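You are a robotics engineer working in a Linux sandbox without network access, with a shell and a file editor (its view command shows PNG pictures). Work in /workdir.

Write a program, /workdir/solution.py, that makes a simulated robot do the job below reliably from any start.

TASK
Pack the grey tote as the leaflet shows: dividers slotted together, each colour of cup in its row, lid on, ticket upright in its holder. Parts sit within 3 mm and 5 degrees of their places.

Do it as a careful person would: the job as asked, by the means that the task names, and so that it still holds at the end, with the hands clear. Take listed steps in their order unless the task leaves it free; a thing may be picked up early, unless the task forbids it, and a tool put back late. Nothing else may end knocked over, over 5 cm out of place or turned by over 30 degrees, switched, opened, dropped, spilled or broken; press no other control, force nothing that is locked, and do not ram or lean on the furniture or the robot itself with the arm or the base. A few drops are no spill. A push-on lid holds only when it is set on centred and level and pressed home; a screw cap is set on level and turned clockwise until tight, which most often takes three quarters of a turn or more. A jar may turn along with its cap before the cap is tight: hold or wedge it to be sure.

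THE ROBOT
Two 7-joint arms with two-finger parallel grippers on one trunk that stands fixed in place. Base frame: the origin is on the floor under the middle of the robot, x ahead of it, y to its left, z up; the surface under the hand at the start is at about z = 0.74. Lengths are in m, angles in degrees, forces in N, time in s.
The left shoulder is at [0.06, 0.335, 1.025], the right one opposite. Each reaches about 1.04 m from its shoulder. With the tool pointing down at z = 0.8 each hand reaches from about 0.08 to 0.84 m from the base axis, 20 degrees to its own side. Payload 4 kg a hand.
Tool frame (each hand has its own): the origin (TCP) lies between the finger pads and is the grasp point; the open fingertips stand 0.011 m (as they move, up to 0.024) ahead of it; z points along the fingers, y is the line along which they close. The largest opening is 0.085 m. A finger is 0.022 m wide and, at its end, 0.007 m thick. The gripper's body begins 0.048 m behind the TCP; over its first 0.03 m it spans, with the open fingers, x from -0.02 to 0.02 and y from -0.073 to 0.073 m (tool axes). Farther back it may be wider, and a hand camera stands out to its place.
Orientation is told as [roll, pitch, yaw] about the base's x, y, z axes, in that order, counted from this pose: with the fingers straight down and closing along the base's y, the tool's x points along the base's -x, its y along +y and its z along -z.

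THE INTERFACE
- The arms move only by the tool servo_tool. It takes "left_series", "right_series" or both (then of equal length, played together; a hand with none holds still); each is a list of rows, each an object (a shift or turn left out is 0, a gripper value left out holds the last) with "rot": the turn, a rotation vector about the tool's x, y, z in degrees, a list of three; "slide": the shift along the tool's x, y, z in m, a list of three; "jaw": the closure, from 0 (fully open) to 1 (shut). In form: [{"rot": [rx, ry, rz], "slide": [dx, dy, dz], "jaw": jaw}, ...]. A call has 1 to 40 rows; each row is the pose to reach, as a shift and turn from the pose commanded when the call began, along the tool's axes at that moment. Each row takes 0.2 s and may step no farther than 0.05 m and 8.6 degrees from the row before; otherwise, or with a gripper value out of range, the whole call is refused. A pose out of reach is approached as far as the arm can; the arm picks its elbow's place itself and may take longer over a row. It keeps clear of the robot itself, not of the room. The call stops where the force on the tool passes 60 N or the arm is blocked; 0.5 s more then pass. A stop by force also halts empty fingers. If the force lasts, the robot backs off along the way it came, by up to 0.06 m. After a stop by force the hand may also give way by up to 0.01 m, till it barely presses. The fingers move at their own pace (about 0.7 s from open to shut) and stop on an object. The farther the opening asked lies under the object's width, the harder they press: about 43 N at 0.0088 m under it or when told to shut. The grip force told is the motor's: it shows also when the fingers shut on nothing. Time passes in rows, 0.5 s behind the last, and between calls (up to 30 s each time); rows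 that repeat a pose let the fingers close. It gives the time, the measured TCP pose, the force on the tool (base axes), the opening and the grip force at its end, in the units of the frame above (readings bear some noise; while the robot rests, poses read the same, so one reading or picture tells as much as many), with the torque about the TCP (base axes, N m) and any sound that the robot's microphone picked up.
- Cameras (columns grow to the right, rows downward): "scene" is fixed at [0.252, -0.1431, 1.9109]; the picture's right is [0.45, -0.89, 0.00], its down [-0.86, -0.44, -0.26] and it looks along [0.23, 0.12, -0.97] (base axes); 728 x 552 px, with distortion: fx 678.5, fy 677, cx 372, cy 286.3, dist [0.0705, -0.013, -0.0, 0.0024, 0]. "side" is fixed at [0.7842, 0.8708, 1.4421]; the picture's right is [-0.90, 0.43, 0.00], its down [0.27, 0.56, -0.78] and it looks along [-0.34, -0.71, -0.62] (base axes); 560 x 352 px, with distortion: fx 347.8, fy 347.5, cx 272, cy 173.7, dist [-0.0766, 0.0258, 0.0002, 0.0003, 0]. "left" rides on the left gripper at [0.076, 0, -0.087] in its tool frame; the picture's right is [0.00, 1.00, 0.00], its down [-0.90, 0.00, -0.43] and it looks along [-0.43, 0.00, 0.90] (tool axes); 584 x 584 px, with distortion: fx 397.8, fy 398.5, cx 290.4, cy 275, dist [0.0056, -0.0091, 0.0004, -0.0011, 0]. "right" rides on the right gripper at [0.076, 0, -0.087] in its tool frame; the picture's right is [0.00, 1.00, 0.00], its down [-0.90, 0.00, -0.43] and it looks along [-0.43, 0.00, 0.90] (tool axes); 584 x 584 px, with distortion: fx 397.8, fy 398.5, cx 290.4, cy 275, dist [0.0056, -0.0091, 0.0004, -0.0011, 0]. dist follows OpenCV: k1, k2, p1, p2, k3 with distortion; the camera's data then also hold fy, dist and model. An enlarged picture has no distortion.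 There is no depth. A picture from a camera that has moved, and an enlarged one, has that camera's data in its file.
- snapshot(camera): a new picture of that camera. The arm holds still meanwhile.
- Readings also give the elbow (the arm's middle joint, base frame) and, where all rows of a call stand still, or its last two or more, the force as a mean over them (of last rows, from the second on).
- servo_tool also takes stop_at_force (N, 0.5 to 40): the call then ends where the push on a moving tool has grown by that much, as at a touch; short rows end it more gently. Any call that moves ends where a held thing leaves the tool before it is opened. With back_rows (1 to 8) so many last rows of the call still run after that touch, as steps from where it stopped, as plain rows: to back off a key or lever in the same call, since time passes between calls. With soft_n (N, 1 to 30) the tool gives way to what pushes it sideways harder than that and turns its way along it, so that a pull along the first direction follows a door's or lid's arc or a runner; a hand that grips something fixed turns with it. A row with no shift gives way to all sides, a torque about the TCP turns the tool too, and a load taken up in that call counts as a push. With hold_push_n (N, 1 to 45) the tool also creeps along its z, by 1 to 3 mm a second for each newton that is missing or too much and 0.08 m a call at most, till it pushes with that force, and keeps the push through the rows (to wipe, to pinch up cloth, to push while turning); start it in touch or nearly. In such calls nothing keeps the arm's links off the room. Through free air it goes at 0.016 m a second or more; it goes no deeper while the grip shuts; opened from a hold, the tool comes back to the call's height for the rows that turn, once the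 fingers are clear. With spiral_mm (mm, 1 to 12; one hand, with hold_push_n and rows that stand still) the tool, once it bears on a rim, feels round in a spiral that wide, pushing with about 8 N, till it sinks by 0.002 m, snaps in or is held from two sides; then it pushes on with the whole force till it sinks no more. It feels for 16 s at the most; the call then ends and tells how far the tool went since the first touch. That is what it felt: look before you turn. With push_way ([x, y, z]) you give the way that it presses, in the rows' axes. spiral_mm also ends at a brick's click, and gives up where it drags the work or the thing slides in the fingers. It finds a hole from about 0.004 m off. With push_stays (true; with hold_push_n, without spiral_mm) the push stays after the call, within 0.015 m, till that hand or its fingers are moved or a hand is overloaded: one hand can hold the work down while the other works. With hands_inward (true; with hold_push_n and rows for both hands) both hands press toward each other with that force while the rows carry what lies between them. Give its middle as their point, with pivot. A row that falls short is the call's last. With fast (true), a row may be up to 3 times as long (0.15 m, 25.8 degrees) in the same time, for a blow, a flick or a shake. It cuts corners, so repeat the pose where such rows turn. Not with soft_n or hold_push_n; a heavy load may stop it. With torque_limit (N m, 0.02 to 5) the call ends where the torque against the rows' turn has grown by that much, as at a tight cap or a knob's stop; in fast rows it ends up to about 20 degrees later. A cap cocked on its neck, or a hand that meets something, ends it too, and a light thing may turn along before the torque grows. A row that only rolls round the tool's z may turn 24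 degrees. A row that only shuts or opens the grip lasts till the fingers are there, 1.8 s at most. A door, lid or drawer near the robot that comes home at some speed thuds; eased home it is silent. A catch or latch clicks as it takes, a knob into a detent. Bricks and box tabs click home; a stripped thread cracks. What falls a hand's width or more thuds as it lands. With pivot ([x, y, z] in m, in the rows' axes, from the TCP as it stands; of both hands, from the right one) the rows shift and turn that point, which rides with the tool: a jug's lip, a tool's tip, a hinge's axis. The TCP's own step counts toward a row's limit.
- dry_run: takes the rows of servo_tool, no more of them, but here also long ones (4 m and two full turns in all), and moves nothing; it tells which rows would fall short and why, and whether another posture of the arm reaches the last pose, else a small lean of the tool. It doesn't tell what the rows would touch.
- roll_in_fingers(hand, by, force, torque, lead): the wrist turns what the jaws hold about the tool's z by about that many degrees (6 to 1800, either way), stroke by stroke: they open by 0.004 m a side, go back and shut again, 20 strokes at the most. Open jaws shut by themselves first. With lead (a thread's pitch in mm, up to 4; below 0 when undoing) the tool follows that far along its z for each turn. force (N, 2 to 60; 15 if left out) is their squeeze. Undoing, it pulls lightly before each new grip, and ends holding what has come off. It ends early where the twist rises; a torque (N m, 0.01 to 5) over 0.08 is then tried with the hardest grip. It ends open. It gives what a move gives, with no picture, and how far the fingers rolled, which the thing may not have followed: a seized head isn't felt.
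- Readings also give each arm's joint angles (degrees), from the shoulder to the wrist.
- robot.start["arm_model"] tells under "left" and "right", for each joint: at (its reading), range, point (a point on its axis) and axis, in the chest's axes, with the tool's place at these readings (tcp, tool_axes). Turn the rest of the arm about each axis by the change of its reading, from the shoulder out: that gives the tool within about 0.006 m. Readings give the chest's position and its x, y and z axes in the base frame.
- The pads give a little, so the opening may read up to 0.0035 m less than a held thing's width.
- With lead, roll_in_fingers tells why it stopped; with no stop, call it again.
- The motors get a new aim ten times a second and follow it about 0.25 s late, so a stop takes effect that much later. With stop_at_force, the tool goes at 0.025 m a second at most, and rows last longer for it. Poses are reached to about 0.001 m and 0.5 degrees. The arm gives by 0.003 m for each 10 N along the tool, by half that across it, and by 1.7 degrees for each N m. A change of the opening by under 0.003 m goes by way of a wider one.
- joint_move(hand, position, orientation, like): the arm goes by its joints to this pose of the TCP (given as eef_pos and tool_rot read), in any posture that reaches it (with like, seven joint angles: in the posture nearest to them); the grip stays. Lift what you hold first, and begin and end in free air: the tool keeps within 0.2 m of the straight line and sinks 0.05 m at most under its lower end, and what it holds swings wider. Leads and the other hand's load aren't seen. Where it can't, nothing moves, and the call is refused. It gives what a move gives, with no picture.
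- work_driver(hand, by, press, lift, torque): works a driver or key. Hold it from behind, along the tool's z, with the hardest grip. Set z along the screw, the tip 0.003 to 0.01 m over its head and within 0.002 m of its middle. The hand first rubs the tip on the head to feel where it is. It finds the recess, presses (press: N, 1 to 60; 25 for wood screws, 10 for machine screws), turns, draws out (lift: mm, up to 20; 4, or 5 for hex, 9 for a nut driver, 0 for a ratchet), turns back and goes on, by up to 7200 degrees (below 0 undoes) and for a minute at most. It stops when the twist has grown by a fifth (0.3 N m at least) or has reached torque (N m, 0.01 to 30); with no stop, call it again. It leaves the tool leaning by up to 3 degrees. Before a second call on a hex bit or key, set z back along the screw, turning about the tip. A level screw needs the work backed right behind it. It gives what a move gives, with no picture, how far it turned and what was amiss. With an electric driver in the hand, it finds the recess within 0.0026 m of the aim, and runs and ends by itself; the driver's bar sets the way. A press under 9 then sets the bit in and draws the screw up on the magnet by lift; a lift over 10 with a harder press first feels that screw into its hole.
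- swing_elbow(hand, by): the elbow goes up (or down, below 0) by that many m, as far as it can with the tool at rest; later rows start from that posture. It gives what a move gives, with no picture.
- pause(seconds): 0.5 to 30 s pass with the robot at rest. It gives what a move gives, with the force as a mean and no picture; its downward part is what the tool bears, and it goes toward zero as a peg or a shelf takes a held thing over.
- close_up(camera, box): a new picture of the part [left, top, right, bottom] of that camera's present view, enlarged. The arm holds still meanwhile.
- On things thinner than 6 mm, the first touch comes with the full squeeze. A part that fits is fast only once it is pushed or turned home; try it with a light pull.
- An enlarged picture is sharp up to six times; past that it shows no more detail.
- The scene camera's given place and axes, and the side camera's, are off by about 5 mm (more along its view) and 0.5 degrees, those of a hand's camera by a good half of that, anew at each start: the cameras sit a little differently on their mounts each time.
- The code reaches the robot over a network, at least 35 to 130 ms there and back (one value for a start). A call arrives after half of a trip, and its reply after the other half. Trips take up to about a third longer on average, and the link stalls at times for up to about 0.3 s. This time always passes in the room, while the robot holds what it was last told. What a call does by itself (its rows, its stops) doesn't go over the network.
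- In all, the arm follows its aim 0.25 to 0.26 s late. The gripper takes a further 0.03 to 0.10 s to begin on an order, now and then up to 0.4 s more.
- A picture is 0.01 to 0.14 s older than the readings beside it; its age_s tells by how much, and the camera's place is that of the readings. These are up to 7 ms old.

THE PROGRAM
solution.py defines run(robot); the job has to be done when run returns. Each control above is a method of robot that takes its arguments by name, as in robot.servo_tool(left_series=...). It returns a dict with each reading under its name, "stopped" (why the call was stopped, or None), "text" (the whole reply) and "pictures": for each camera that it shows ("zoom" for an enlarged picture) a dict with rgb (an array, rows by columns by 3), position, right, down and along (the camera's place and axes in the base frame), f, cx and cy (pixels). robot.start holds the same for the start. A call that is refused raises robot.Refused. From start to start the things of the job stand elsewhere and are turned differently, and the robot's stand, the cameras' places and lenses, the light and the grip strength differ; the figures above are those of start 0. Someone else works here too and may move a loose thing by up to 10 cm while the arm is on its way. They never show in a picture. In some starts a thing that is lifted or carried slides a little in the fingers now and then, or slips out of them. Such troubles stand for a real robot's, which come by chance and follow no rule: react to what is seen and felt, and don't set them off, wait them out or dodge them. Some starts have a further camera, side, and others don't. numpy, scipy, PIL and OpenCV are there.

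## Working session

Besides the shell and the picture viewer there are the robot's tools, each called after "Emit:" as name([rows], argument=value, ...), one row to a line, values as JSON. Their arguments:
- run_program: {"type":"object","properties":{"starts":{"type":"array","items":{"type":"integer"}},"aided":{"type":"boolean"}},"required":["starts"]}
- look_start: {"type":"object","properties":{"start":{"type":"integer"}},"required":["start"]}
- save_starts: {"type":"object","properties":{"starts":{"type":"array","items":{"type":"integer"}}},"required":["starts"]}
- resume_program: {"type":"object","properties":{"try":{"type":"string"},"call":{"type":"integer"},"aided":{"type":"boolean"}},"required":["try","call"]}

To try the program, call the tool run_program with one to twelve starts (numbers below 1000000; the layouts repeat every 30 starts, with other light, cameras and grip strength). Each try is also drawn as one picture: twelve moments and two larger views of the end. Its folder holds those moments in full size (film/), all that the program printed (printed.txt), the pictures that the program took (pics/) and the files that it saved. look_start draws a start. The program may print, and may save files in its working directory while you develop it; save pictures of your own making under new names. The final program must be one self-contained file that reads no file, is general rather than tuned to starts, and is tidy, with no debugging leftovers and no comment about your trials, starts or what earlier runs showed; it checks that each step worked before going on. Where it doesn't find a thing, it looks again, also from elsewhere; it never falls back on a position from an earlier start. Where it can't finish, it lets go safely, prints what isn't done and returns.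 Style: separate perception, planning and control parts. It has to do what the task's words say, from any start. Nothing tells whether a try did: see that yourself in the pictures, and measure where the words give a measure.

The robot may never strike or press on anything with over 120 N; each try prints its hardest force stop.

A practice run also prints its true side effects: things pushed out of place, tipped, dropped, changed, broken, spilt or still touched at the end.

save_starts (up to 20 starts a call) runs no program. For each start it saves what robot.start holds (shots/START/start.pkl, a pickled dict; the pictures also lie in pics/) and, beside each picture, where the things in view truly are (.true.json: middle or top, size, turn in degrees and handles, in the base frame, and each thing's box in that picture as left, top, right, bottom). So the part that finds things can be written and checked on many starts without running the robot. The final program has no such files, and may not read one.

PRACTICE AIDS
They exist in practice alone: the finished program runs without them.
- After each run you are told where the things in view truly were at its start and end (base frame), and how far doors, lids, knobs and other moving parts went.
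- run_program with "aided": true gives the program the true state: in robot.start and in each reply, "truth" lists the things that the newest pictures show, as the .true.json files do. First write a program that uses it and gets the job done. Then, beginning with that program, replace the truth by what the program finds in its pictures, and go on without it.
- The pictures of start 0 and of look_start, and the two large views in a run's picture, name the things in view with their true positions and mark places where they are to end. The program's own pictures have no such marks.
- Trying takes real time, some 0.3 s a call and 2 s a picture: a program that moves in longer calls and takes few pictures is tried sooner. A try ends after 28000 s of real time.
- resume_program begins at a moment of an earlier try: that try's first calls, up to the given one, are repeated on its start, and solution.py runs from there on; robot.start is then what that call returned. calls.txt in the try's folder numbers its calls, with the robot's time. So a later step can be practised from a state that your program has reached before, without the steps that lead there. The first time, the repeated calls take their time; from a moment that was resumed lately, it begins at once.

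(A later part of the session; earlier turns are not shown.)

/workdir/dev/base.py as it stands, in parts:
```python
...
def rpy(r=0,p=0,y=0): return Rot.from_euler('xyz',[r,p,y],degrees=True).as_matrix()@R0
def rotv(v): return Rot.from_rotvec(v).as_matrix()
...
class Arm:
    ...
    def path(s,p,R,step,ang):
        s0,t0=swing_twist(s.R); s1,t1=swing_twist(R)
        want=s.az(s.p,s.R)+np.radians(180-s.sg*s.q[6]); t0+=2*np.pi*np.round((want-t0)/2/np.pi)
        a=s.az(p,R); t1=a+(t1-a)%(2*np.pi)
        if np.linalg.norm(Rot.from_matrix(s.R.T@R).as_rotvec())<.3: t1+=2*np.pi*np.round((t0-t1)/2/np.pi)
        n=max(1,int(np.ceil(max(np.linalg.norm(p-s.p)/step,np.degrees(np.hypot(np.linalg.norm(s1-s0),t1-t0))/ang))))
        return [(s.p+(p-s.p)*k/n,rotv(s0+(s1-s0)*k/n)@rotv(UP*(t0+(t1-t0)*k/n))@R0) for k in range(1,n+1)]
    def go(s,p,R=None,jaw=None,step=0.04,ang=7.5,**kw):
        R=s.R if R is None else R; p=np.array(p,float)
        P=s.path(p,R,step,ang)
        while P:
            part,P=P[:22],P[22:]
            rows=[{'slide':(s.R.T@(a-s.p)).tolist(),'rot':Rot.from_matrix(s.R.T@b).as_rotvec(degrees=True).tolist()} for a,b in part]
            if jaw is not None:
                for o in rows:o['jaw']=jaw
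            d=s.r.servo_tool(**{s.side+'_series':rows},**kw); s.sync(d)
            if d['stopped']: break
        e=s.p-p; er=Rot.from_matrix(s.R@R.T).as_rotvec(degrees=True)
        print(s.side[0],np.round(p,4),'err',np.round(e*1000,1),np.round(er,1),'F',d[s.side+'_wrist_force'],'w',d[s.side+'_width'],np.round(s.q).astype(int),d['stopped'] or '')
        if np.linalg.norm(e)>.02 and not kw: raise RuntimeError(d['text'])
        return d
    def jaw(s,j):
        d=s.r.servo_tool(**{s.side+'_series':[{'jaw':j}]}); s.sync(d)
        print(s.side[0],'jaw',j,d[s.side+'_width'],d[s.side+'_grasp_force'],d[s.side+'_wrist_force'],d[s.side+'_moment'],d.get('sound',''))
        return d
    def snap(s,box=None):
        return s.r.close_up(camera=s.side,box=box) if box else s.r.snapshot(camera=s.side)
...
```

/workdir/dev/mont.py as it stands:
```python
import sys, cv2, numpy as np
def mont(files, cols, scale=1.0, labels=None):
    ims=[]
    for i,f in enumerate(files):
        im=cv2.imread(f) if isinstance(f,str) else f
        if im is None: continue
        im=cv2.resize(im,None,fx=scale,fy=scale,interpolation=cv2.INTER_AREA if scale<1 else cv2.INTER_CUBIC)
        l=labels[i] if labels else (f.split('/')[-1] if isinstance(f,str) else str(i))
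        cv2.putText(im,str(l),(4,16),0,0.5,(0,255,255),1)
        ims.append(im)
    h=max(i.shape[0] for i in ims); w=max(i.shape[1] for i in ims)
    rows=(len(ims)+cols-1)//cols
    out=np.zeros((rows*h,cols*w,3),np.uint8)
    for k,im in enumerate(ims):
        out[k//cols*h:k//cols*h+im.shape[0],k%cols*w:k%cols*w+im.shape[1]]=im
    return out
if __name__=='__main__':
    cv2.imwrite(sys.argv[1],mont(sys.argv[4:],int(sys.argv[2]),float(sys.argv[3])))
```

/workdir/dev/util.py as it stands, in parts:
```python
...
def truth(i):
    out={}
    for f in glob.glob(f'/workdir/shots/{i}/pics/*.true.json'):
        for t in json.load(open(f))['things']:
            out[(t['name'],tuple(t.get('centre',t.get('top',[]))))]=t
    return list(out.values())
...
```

Emit:
run_program(starts=[1,3])

```text
start 1: the program crashed; ended at 44 s after 37 calls; force stops 0; side effects: none; picture: runs/011_start1/film.png
truly, at the start (base frame, m): grey tote middle [0.587, -0.019, 0.769], turned 25.0 degrees; long divider middle [0.523, 0.353, 0.766], turned -89.0 degrees; long divider middle [0.549, 0.353, 0.766], turned -89.0 degrees; short divider middle [0.443, 0.389, 0.766], turned -89.0 degrees; short divider middle [0.469, 0.39, 0.766], turned -89.0 degrees; short divider middle [0.496, 0.352, 0.766], turned -89.0 degrees; white tasting cup middle [0.52, -0.528, 0.761], turned 15.0 degrees; white tasting cup middle [0.443, -0.539, 0.763], turned -74.0 degrees; white tasting cup middle [0.663, -0.24, 0.771], turned -73.0 degrees; white tasting cup middle [0.727, -0.528, 0.761], turned 12.0 degrees; green tasting cup middle [0.572, -0.238, 0.771], turned -16.0 degrees; green tasting cup middle [0.685, -0.416, 0.771], turned -32.0 degrees; green tasting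 cup middle [0.641, -0.497, 0.763], turned 144.0 degrees; green tasting cup middle [0.492, -0.176, 0.761], turned 1.0 degrees; blue tasting cup middle [0.556, -0.356, 0.771], turned -14.0 degrees; blue tasting cup middle [0.824, -0.336, 0.761], turned 104.0 degrees
truly, at the end (base frame, m): grey tote middle [0.587, -0.019, 0.769], turned 25.0 degrees; long divider middle [0.523, 0.353, 0.766], turned -89.0 degrees; long divider middle [0.549, 0.353, 0.766], turned -89.0 degrees; short divider middle [0.443, 0.389, 0.766], turned -89.0 degrees; short divider middle [0.469, 0.39, 0.766], turned -89.0 degrees; short divider middle [0.496, 0.352, 0.766], turned -89.0 degrees; white tasting cup middle [0.52, -0.528, 0.761], turned 15.0 degrees; white tasting cup middle [0.443, -0.539, 0.763], turned -74.0 degrees; white tasting cup middle [0.663, -0.24, 0.771], turned -73.0 degrees; white tasting cup middle [0.727, -0.528, 0.761], turned 12.0 degrees; green tasting cup middle [0.572, -0.238, 0.771], turned -16.0 degrees; green tasting cup middle [0.685, -0.416, 0.771], turned -32.0 degrees; green tasting cup middle [0.641, -0.497, 0.763], turned 144.0 degrees; green tasting cup middle [0.492, -0.176, 0.761], turned 1.0 degrees; blue tasting cup middle [0.556, -0.356, 0.771], turned -14.0 degrees; blue tasting cup middle [0.824, -0.336, 0.761], turned 104.0 degrees
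long [0.3 1.7 0.5] [0.  0.1 0. ] | pause [0.3 1.6 0.8] [0. 0. 0.] | zero [0.3 1.6 0.7] [0. 0. 0.] | 
long+2 [-1.3  0.5  1.4] [0. 0. 0.] | zero [-1.4  0.4  1.3] [0.  0.1 0. ] | zero [-1.3  0.4  1.3] [0. 0. 0.] | 
s0.0005 [-0.8 -0.5  1.5] [0. 0. 0.] | s0.002 [-0.5 -0.2  0.3] [0.  0.1 0. ] | s0.005 [-0.8 -0.4  0.1] [0.  0.1 0. ] | 
s0.0005 [-0.6 -1.4 -0.2] [0. 0. 0.] | s0.002 [ 0.1 -1.  -0.3] [0.  0.1 0. ] | s0.005 [ 0.5 -1.   0.2] [0.  0.1 0. ] | 
s0.0005 [-0.1 -1.1  0.2] [0. 0. 0.] | s0.002 [ 0.  -1.2  0.5] [0.  0.1 0. ] | s0.005 [ 0.6 -0.6  0.7] [0.1 0.1 0. ] | 
s0.01 [ 0.3 -0.2  0.3] [0.  0.1 0. ] | s0.02 [ 0.1 -1.5 -0.9] [-0.1  0.1 -0. ] | s0.04 [ 0.  -3.3 -1. ] [-0.1  0.1 -0. ] | 
s0.01 [ 0.2 -3.3 -0.5] [ 0.1 -0.   0. ] | s0.02 [ 1.1 -1.8  0.2] [0.1 0.  0.1] | s0.04 [ 0.6 -1.4  1.8] [0.2 0.  0.1] | 
slow0.01 [-1.2 -0.7  0.7] [0. 0. 0.] | slow0.02 [0.8 0.2 0.1] [0.  0.1 0. ] | slow0.04 [0.  0.3 0.4] [0.  0.1 0. ] | 
slow0.01 [ 0.2  0.2 -0.3] [0. 0. 0.] | slow0.02 [-0.5 -0.5 -0.4] [0. 0. 0.] | slow0.04 [-0.7  0.8  1.5] [ 0.1 -0.   0. ] | 
f0.01 [-1.6  0.1  1.3] [0.  0.1 0. ] | f0.02 [-0.5  0.7  0.2] [0. 0. 0.] | f0.04 [-1.2  1.3  2. ] [0. 0. 0.] | 
f0.01 [-1.   0.4  0.6] [0.  0.1 0. ] | f0.02 [-1.  -0.4 -0.3] [0.  0.1 0. ] | f0.04 [-1.2 -0.1 -0.5] [0.  0.1 0. ] | 
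jaw [-1.1 -0.4 -0.1] [0. 0. 0.] | jaw [-1.1 -0.4 -0. ] [0. 0. 0.] | jaw [-1.1 -0.4 -0. ] [0. 0. 0.] | 
Traceback (most recent call last):
  File "solution.py", line 74, in run
    pic=robot.snapshot(camera='right'); rep('snap',pic); print(np.round(pic['pictures']['right']['position']-(A.p+A.R@CAM),4))
                                        ~~~^^^^^^^^^^^^
  File "solution.py", line 53, in rep
    A.sync(d); print(tag,np.round((A.p-Cp)*1000,1),np.round(Rot.from_matrix(A.R@CR.T).as_rotvec(degrees=True),2),end=' | ')
    ~~~~~~^^^
  File "solution.py", line 16, in sync
    s.last=d; s.p=np.array(d[s.side+'_eef_pos'],float); s.R=rpy(*d[s.side+'_tool_rot']); s.q=d[s.side+'_joint angles']
                           ~^^^^^^^^^^^^^^^^^^^
KeyError: 'right_eef_pos'

start 3: the program crashed; ended at 46 s after 37 calls; force stops 0; side effects: none; picture: runs/011_start3/film.png
truly, at the start (base frame, m): grey tote middle [0.566, -0.041, 0.769], turned -17.0 degrees; long divider middle [0.602, 0.313, 0.766], turned -94.0 degrees; long divider middle [0.629, 0.312, 0.766], turned -94.0 degrees; short divider middle [0.525, 0.356, 0.766], turned -94.0 degrees; short divider middle [0.552, 0.354, 0.766], turned -94.0 degrees; short divider middle [0.576, 0.315, 0.766], turned -94.0 degrees; white tasting cup middle [0.421, -0.266, 0.763], turned -87.0 degrees; white tasting cup middle [0.495, -0.42, 0.771], turned 161.0 degrees; white tasting cup middle [0.514, -0.588, 0.761], turned 11.0 degrees; white tasting cup middle [0.619, -0.573, 0.763], turned -66.0 degrees; green tasting cup middle [0.654, -0.341, 0.771], turned 152.0 degrees; green tasting cup middle [0.733, -0.592, 0.763], turned -172.0 degrees; green tasting cup middle [0.754, -0.482, 0.771], turned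 60.0 degrees; green tasting cup middle [0.886, -0.372, 0.763], turned 68.0 degrees; blue tasting cup middle [0.636, -0.442, 0.771], turned 64.0 degrees; blue tasting cup middle [0.511, -0.242, 0.763], turned 103.0 degrees
truly, at the end (base frame, m): grey tote middle [0.566, -0.041, 0.769], turned -17.0 degrees; long divider middle [0.602, 0.313, 0.766], turned -94.0 degrees; long divider middle [0.629, 0.312, 0.766], turned -94.0 degrees; short divider middle [0.525, 0.356, 0.766], turned -94.0 degrees; short divider middle [0.552, 0.354, 0.766], turned -94.0 degrees; short divider middle [0.576, 0.315, 0.766], turned -94.0 degrees; white tasting cup middle [0.421, -0.266, 0.763], turned -87.0 degrees; white tasting cup middle [0.495, -0.42, 0.771], turned 161.0 degrees; white tasting cup middle [0.514, -0.588, 0.761], turned 11.0 degrees; white tasting cup middle [0.619, -0.573, 0.763], turned -66.0 degrees; green tasting cup middle [0.654, -0.341, 0.771], turned 152.0 degrees; green tasting cup middle [0.733, -0.592, 0.763], turned -172.0 degrees; green tasting cup middle [0.754, -0.482, 0.771], turned 60.0 degrees; green tasting cup middle [0.886, -0.372, 0.763], turned 68.0 degrees; blue tasting cup middle [0.636, -0.442, 0.771], turned 64.0 degrees; blue tasting cup middle [0.511, -0.242, 0.763], turned 103.0 degrees
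long [-0.2 -0.1  0.3] [-0.   0.2  0. ] | pause [-0.2 -0.1  0.3] [0. 0. 0.] | zero [-0.2 -0.1  0.3] [0. 0. 0.] | 
long+2 [ 0.3 -0.2  0.4] [-0.1  0.1 -0. ] | zero [ 0.3 -0.3  0.6] [0. 0. 0.] | zero [ 0.3 -0.3  0.5] [0. 0. 0.] | 
s0.0005 [-0.2 -0.3  0.5] [0. 0. 0.] | s0.002 [ 0.4 -0.1 -0.7] [-0.1  0.1 -0. ] | s0.005 [ 0.1 -0.6 -0.5] [-0.1  0.1 -0. ] | 
s0.0005 [-0.6 -0.4 -0.4] [0. 0. 0.] | s0.002 [-0.3  0.   0.1] [0. 0. 0.] | s0.005 [-0.3 -0.7  0.1] [-0.   0.1 -0. ] | 
s0.0005 [-0.9 -0.8  0.2] [0. 0. 0.] | s0.002 [ 0.3 -0.4  0.4] [-0.   0.1 -0. ] | s0.005 [-0.4 -0.4  0.1] [-0.   0.1 -0. ] | 
s0.01 [-0.4 -0.1  0.8] [-0.1 -0.  -0. ] | s0.02 [-0.4 -0.9  0.3] [-0.1 -0.  -0. ] | s0.04 [-0.9  0.2  0.8] [-0.2 -0.  -0.1] | 
s0.01 [-0.9  0.1  0.7] [0. 0. 0.] | s0.02 [-0.3  0.1  0.4] [0. 0. 0.] | s0.04 [-1.  -0.6 -0.5] [0.1 0.1 0. ] | 
slow0.01 [-0.2 -0.3 -0.5] [0. 0. 0.] | slow0.02 [ 0.1 -0.5  0.3] [-0.1 -0.  -0. ] | slow0.04 [-0.2 -0.1 -0.1] [-0.1  0.1 -0. ] | 
slow0.01 [-0.5 -0.6  0. ] [0. 0. 0.] | slow0.02 [ 0.6 -0.4  0.2] [0. 0. 0.] | slow0.04 [-0.4 -0.2  0.6] [0. 0. 0.] | 
f0.01 [ 0.  -0.1  0.2] [0. 0. 0.] | f0.02 [-0.4 -0.5  0.1] [0. 0. 0.] | f0.04 [-0.5 -0.1  0.3] [0. 0. 0.] | 
f0.01 [-0.4 -0.5  0. ] [-0.   0.1 -0. ] | f0.02 [-0.9  0.3 -0.7] [-0.   0.1 -0. ] | f0.04 [-0.3 -0.4  0. ] [-0.   0.1 -0.1] | 
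jaw [-0.4 -0.2  0. ] [0. 0. 0.] | jaw [-0.4 -0.2  0. ] [0. 0. 0.] | jaw [-0.4 -0.2  0. ] [0. 0. 0.] | 
Traceback (most recent call last):
  File "solution.py", line 74, in run
    pic=robot.snapshot(camera='right'); rep('snap',pic); print(np.round(pic['pictures']['right']['position']-(A.p+A.R@CAM),4))
                                        ~~~^^^^^^^^^^^^
  File "solution.py", line 53, in rep
    A.sync(d); print(tag,np.round((A.p-Cp)*1000,1),np.round(Rot.from_matrix(A.R@CR.T).as_rotvec(degrees=True),2),end=' | ')
    ~~~~~~^^^
  File "solution.py", line 16, in sync
    s.last=d; s.p=np.array(d[s.side+'_eef_pos'],float); s.R=rpy(*d[s.side+'_tool_rot']); s.q=d[s.side+'_joint angles']
                           ~^^^^^^^^^^^^^^^^^^^
KeyError: 'right_eef_pos'
```

```bash
cd /workdir
ls runs/010_start1/pics | head -40; python3 dev/mont.py v/a.png 3 0.85 $(ls runs/010_start1/pics/*_left.png | sed -n 2,3p) $(ls runs/010_start1/pics/*_right.png | sed -n 2,5p)
```

```text
000_left.json
000_left.png
000_right.json
000_right.png
000_scene.json
000_scene.png
000_side.json
000_side.png
004_left.json
004_left.png
006_left.json
006_left.png
010_right.json
010_right.png
012_right.json
012_right.png
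015_right.json
015_right.png
017_right.json
017_right.png
020_scene.json
020_scene.png
030_right.json
030_right.png
043_right.json
043_right.png
057_right.json
057_right.png
070_right.json
070_right.png
084_right.json
084_right.png
097_right.json
097_right.png
110_right.json
110_right.png
123_right.json
123_right.png
136_right.json
136_right.png
```

View /workdir/v/a.png

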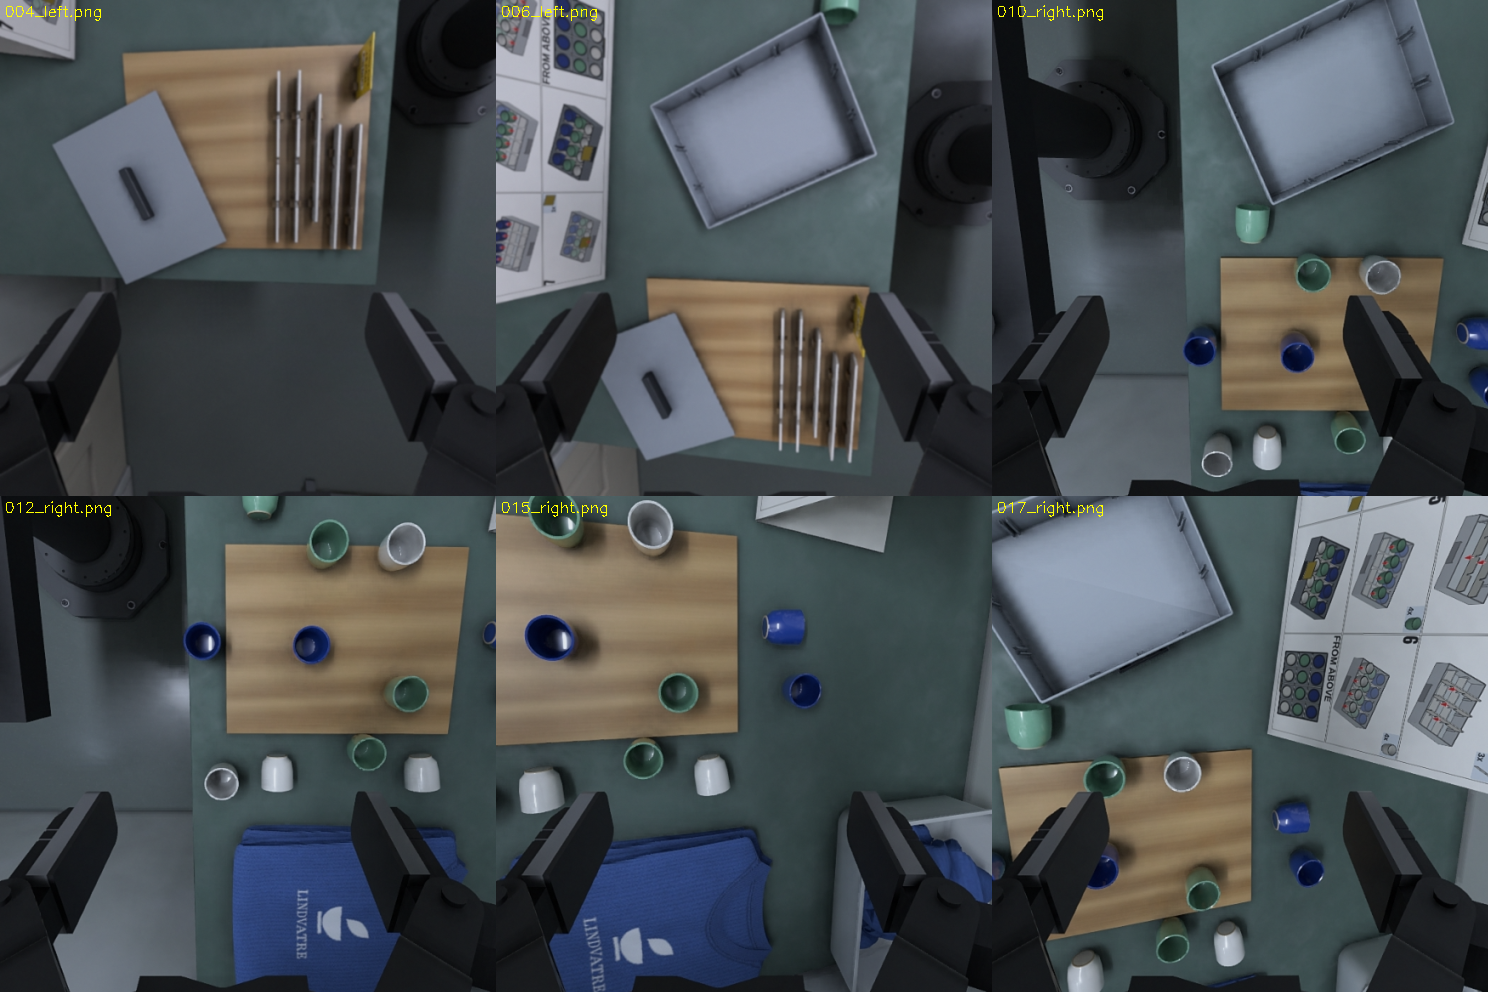

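```bash
cd /workdir && python3 dev/mont.py v/a.png 4 0.66 $(for s in 2 5 7; do ls runs/010_start$s/pics/*_left.png | sed -n 2,3p;  ls runs/010_start$s/pics/*_right.png | sed -n 2,3p; done); python3 dev/mont.py v/b.png 4 0.66 $(for s in 11 13 18; do ls runs/010_start$s/pics/*_left.png | sed -n 2,3p;  ls runs/010_start$s/pics/*_right.png | sed -n 2,3p; done)
```

```text
(no output)
```

View /workdir/v/a.png

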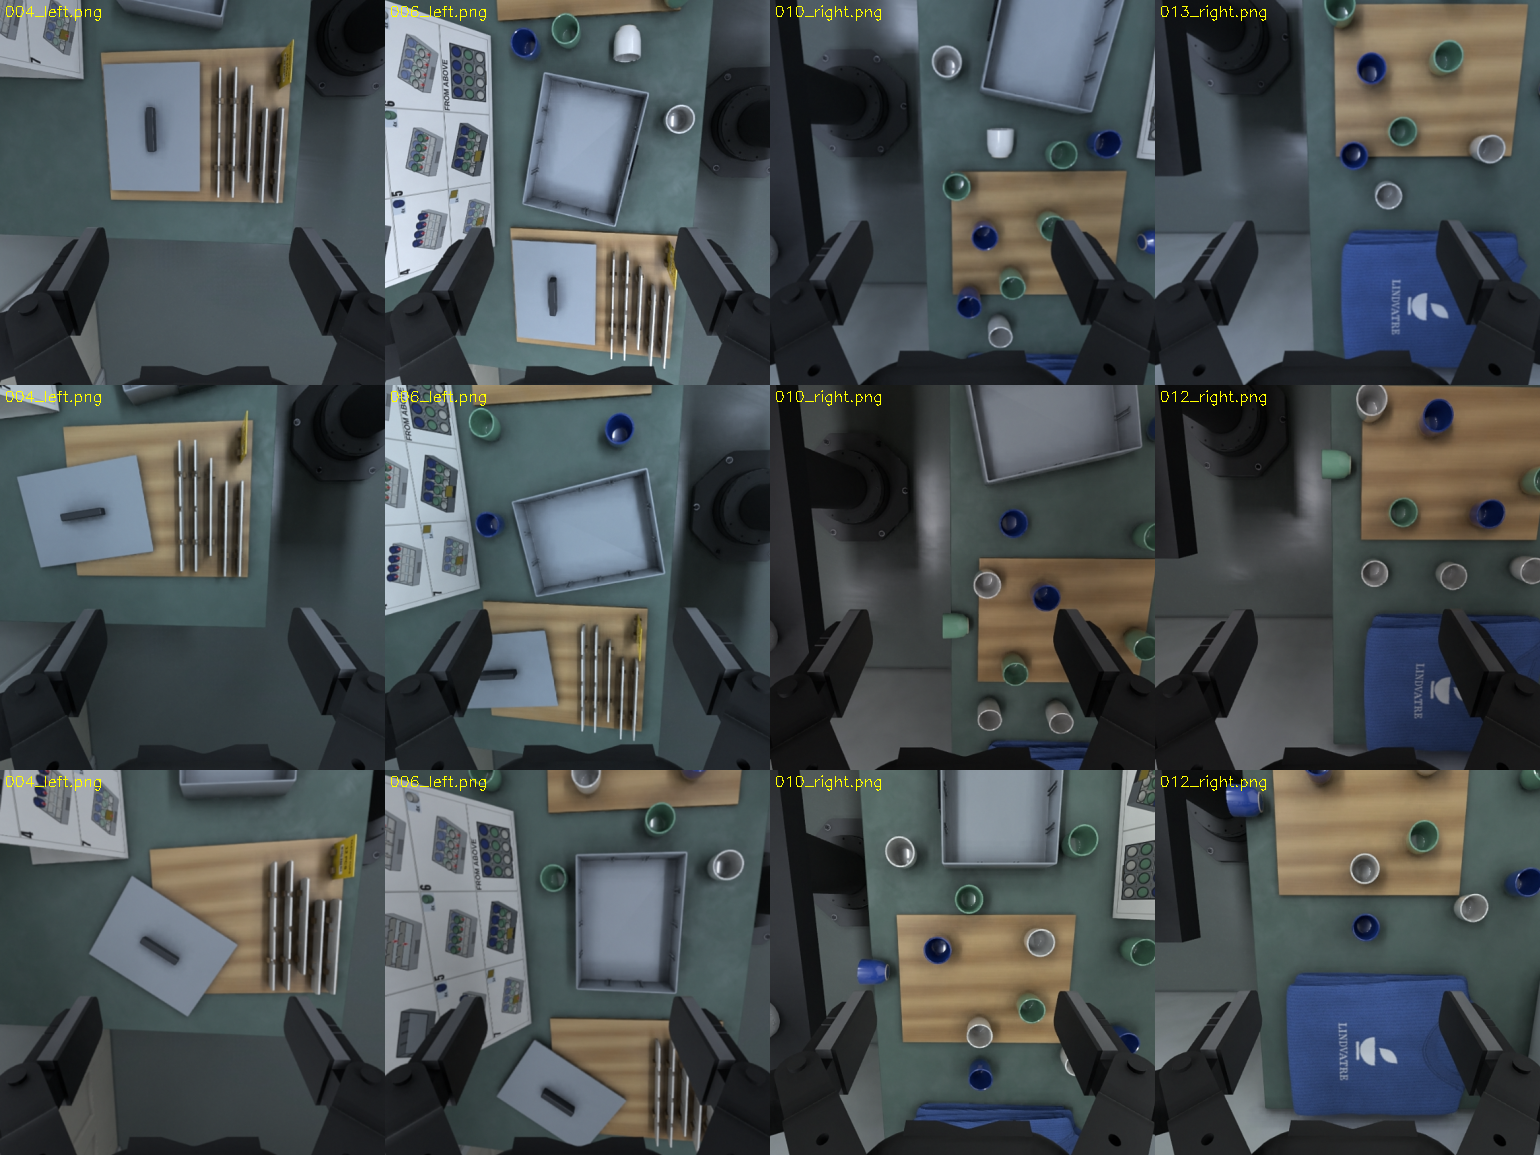

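View /workdir/v/b.png

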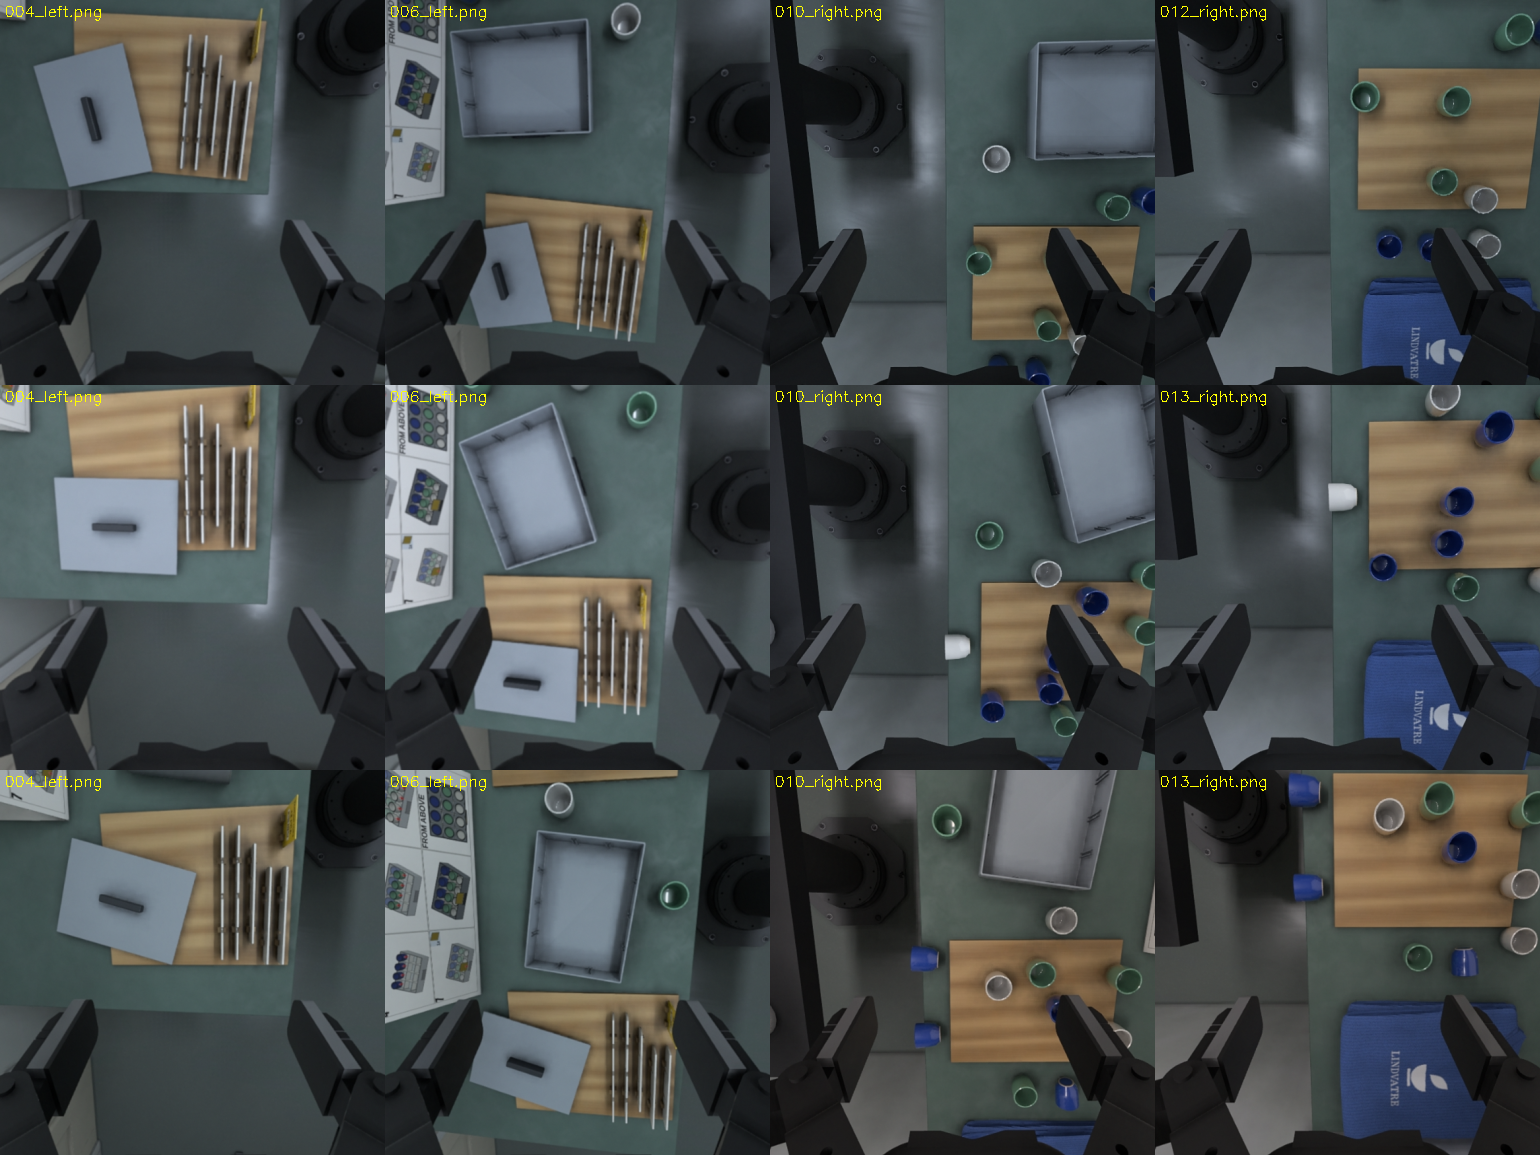

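```bash
cd /workdir && cat > /tmp/a.py <<'EOF'
import sys; sys.path.insert(0,'dev')
from util import *
def lean(p,sg,z=0.785,L=0.725):
    sh=np.array([0.06,0.335*sg]); d=np.linalg.norm(np.array(p[:2])-sh)
    for a in range(0,90):
        t=np.radians(a)
        if np.hypot(d-0.3095*np.sin(t), z+0.3095*np.cos(t)-1.025)<L: return a
    return 99
for i in range(30):
    T=truth(i); t=[t for t in T if 'tote' in t['name']][0]; c=np.array(t['centre'][:2]); a=np.radians(t['yaw']); R=np.array([[np.cos(a),-np.sin(a)],[np.sin(a),np.cos(a)]])
    c=c+R@[0,.0035]
    cells=[c+R@[x,y] for y in(.058,0,-.058) for x in (-.087,-.029,.029,.087)]
    lr=[lean(p,-1) for p in cells]; ll=[lean(p,1) for p in cells]
    cups=[min(lean(u['centre'],-1),lean(u['centre'],1)) for u in T if 'cup' in u['name']]
    print(i,np.round(c,2),int(t['yaw']),'R',lr,'best',max(np.minimum(lr,ll)),'Lmax',max(ll),'holder L',lean(c+R@[0,-.09],1,.83),'R',lean(c+R@[0,-.09],-1,.83),'cups',[x for x in cups if x])
EOF
python3 /tmp/a.py
```

```text
0 [0.48 0.06] 96 R [0, 0, 0, 0, 0, 0, 0, 0, 0, 0, 0, 0] best 0 Lmax 0 holder L 0 R 0 cups [14]
1 [ 0.59 -0.02] 25 R [0, 0, 0, 0, 0, 0, 0, 0, 0, 0, 0, 0] best 0 Lmax 2 holder L 0 R 0 cups [8]
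2 [0.61 0.06] -102 R [11, 3, 0, 0, 4, 0, 0, 0, 0, 0, 0, 0] best 0 Lmax 0 holder L 0 R 0 cups []
3 [ 0.57 -0.04] -17 R [0, 0, 0, 0, 0, 0, 0, 0, 0, 0, 0, 0] best 0 Lmax 2 holder L 0 R 0 cups [20]
4 [ 0.69 -0.01] -95 R [16, 10, 5, 0, 8, 1, 0, 0, 0, 0, 0, 0] best 8 Lmax 17 holder L 0 R 0 cups [29, 28, 1]
5 [0.6  0.06] -168 R [2, 0, 0, 0, 6, 0, 0, 0, 10, 0, 0, 0] best 0 Lmax 0 holder L 0 R 0 cups [5, 2, 6, 12]
6 [ 0.68 -0.04] 79 R [0, 0, 0, 0, 0, 0, 0, 4, 0, 0, 6, 13] best 8 Lmax 18 holder L 19 R 9 cups [20, 33, 18]
7 [0.52 0.07] -90 R [0, 0, 0, 0, 0, 0, 0, 0, 0, 0, 0, 0] best 0 Lmax 0 holder L 0 R 0 cups [1]
8 [0.53 0.  ] -146 R [0, 0, 0, 0, 0, 0, 0, 0, 0, 0, 0, 0] best 0 Lmax 0 holder L 0 R 0 cups []
9 [0.63 0.14] 170 R [8, 1, 0, 0, 16, 8, 1, 0, 24, 17, 10, 4] best 0 Lmax 0 holder L 0 R 19 cups [24, 11]
10 [ 0.49 -0.05] 78 R [0, 0, 0, 0, 0, 0, 0, 0, 0, 0, 0, 0] best 0 Lmax 0 holder L 0 R 0 cups [1, 3]
11 [ 0.71 -0.05] -178 R [9, 0, 0, 0, 13, 2, 0, 0, 16, 7, 0, 0] best 15 Lmax 26 holder L 0 R 5 cups [39, 19]
12 [0.58 0.2 ] 1 R [3, 9, 17, 25, 0, 1, 9, 17, 0, 0, 2, 10] best 0 Lmax 0 holder L 0 R 0 cups [21, 11]
13 [ 0.7  -0.01] -72 R [14, 12, 10, 10, 4, 1, 0, 0, 0, 0, 0, 0] best 10 Lmax 21 holder L 0 R 0 cups [20, 12, 6, 4]
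14 [ 0.66 -0.05] -71 R [3, 1, 0, 0, 0, 0, 0, 0, 0, 0, 0, 0] best 1 Lmax 19 holder L 0 R 0 cups [20]
15 [ 0.53 -0.02] 93 R [0, 0, 0, 0, 0, 0, 0, 0, 0, 0, 0, 0] best 0 Lmax 0 holder L 0 R 0 cups []
16 [0.56 0.09] -153 R [3, 0, 0, 0, 5, 0, 0, 0, 7, 0, 0, 0] best 0 Lmax 0 holder L 0 R 0 cups [3, 3]
17 [0.57 0.06] 62 R [0, 0, 0, 0, 0, 0, 0, 1, 0, 0, 0, 5] best 0 Lmax 0 holder L 0 R 0 cups [13]
18 [0.6  0.04] 82 R [0, 0, 0, 0, 0, 0, 0, 0, 0, 0, 1, 8] best 0 Lmax 0 holder L 0 R 3 cups []
19 [0.66 0.1 ] -91 R [22, 15, 9, 3, 13, 6, 0, 0, 6, 0, 0, 0] best 2 Lmax 2 holder L 0 R 0 cups [17, 45]
20 [0.53 0.06] 172 R [0, 0, 0, 0, 0, 0, 0, 0, 0, 0, 0, 0] best 0 Lmax 0 holder L 0 R 0 cups [21]
21 [ 0.54 -0.01] -134 R [0, 0, 0, 0, 0, 0, 0, 0, 0, 0, 0, 0] best 0 Lmax 0 holder L 0 R 0 cups [24]
22 [0.58 0.02] -112 R [3, 0, 0, 0, 0, 0, 0, 0, 0, 0, 0, 0] best 0 Lmax 0 holder L 0 R 0 cups []
23 [0.6  0.14] -1 R [0, 4, 11, 20, 0, 0, 4, 13, 0, 0, 0, 6] best 0 Lmax 0 holder L 0 R 0 cups []
24 [ 0.6  -0.03] 4 R [0, 0, 0, 0, 0, 0, 0, 0, 0, 0, 0, 0] best 0 Lmax 7 holder L 0 R 0 cups [15]
25 [ 0.64 -0.03] 87 R [0, 0, 0, 0, 0, 0, 0, 0, 0, 0, 0, 6] best 0 Lmax 11 holder L 10 R 4 cups [17, 10]
26 [ 0.53 -0.04] 7 R [0, 0, 0, 0, 0, 0, 0, 0, 0, 0, 0, 0] best 0 Lmax 0 holder L 0 R 0 cups [7]
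27 [0.55 0.04] -91 R [0, 0, 0, 0, 0, 0, 0, 0, 0, 0, 0, 0] best 0 Lmax 0 holder L 0 R 0 cups [13]
28 [0.6  0.03] -89 R [6, 0, 0, 0, 0, 0, 0, 0, 0, 0, 0, 0] best 0 Lmax 0 holder L 0 R 0 cups []
29 [0.65 0.13] 2 R [1, 8, 17, 26, 0, 2, 10, 19, 0, 0, 4, 13] best 1 Lmax 1 holder L 0 R 0 cups [27, 8]
```

```bash
cd /workdir && sed -e 's/^        print(s.side\[0\],np.round(p,4)/        if 0: print(s.side[0],np.round(p,4)/' -e "s/^        print(s.side\[0\],'jaw'/        if 0: print(s.side[0],'jaw'/" dev/base.py > dev/baseq.py && cp dev/baseq.py solution.py && cat >> solution.py <<'EOF'
def settle(A,p,M):
    for k in range(8):
        if np.linalg.norm(A.p-p)<.0006: break
        A.go(p,M)
def run(robot):
    R=Arm(robot,'right')
    R.go([0.5,-0.3,1.1],rpy(0,0,-180))
    T=robot.snapshot(camera='scene')['truth']
    cs=[t for t in T if 'cup' in t['name'] and t['tilt']<5]
    cs.sort(key=lambda t:np.linalg.norm(np.array(t['centre'])[:2]-[0.55,-0.35]))
    def tr(t,at):
        Ts=[u for u in R.snap()['truth'] if t['name']==u['name']]
        return min(Ts,key=lambda u:np.linalg.norm(np.array(u['centre'])-at))
    k=0
    for depth,jaw,pit,rol in [(.018,.7,0,0),(.026,.7,0,0),(.034,.7,0,0),(.026,.8,0,0),(.034,.82,0,0),(.018,.8,0,0),(.026,.7,10,0),(.026,.8,10,0),(.018,.8,16,0),(.026,.8,16,0),(.026,.8,0,10),(.018,.8,0,15),(.014,.7,25,0)]:
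        t=cs[k%3]; k+=1; c=np.array(t['centre'])
        M=rpy(0,0,-180)@rotv(np.radians([rol,-pit,0])); mid=c+UP*(0.023-(depth-.007)/2)
        p=mid-M[:,2]*(0.0245-0.007-(depth-.007)/2)
        R.go(p+UP*0.1,M,jaw=1); R.go(p+UP*(depth+.005),M,step=.02); settle(R,p+UP*(depth+.005),M); d=R.go(p,M,step=0.02,stop_at_force=5); st=d['stopped']; settle(R,p,M)
        e0=R.p-p; R.jaw(jaw); d=R.last; w=d['right_width']; g=d['right_grasp_force']; F=d['right_wrist_force']; p1=R.p.copy()
        R.go(p+UP*0.08,M,step=.02); R.go(p+[0,.1,.08],M); R.go(p+UP*0.08,M); w2=R.last['right_width']; u=tr(t,R.p); e=np.array(u['centre'])-R.p-(c-p)
        R.go(p+UP*0.012,M,step=.02); settle(R,p+UP*.012,M); d=R.go(p-UP*0.004,M,step=0.005,stop_at_force=4); e1=R.p-p; R.jaw(1); R.go(R.p+UP*0.07,step=.02)
        v=tr(t,c)
        print(f"d{depth*1e3:.0f} j{jaw} p{pit} r{rol} {st or ''} e0",np.round(e0*1e3,1),f"w {w*1e3:.1f}>{w2*1e3:.1f} g{g} F{F} hand",np.round(e*1e3),'tilt',u['tilt'],'e1',np.round(e1*1e3,1),'end',np.round((np.array(v['centre'])-c-e1*[1,1,0])*1e3),v['tilt'])
        t['centre']=v['centre']
EOF
```

```text
(no output)
```

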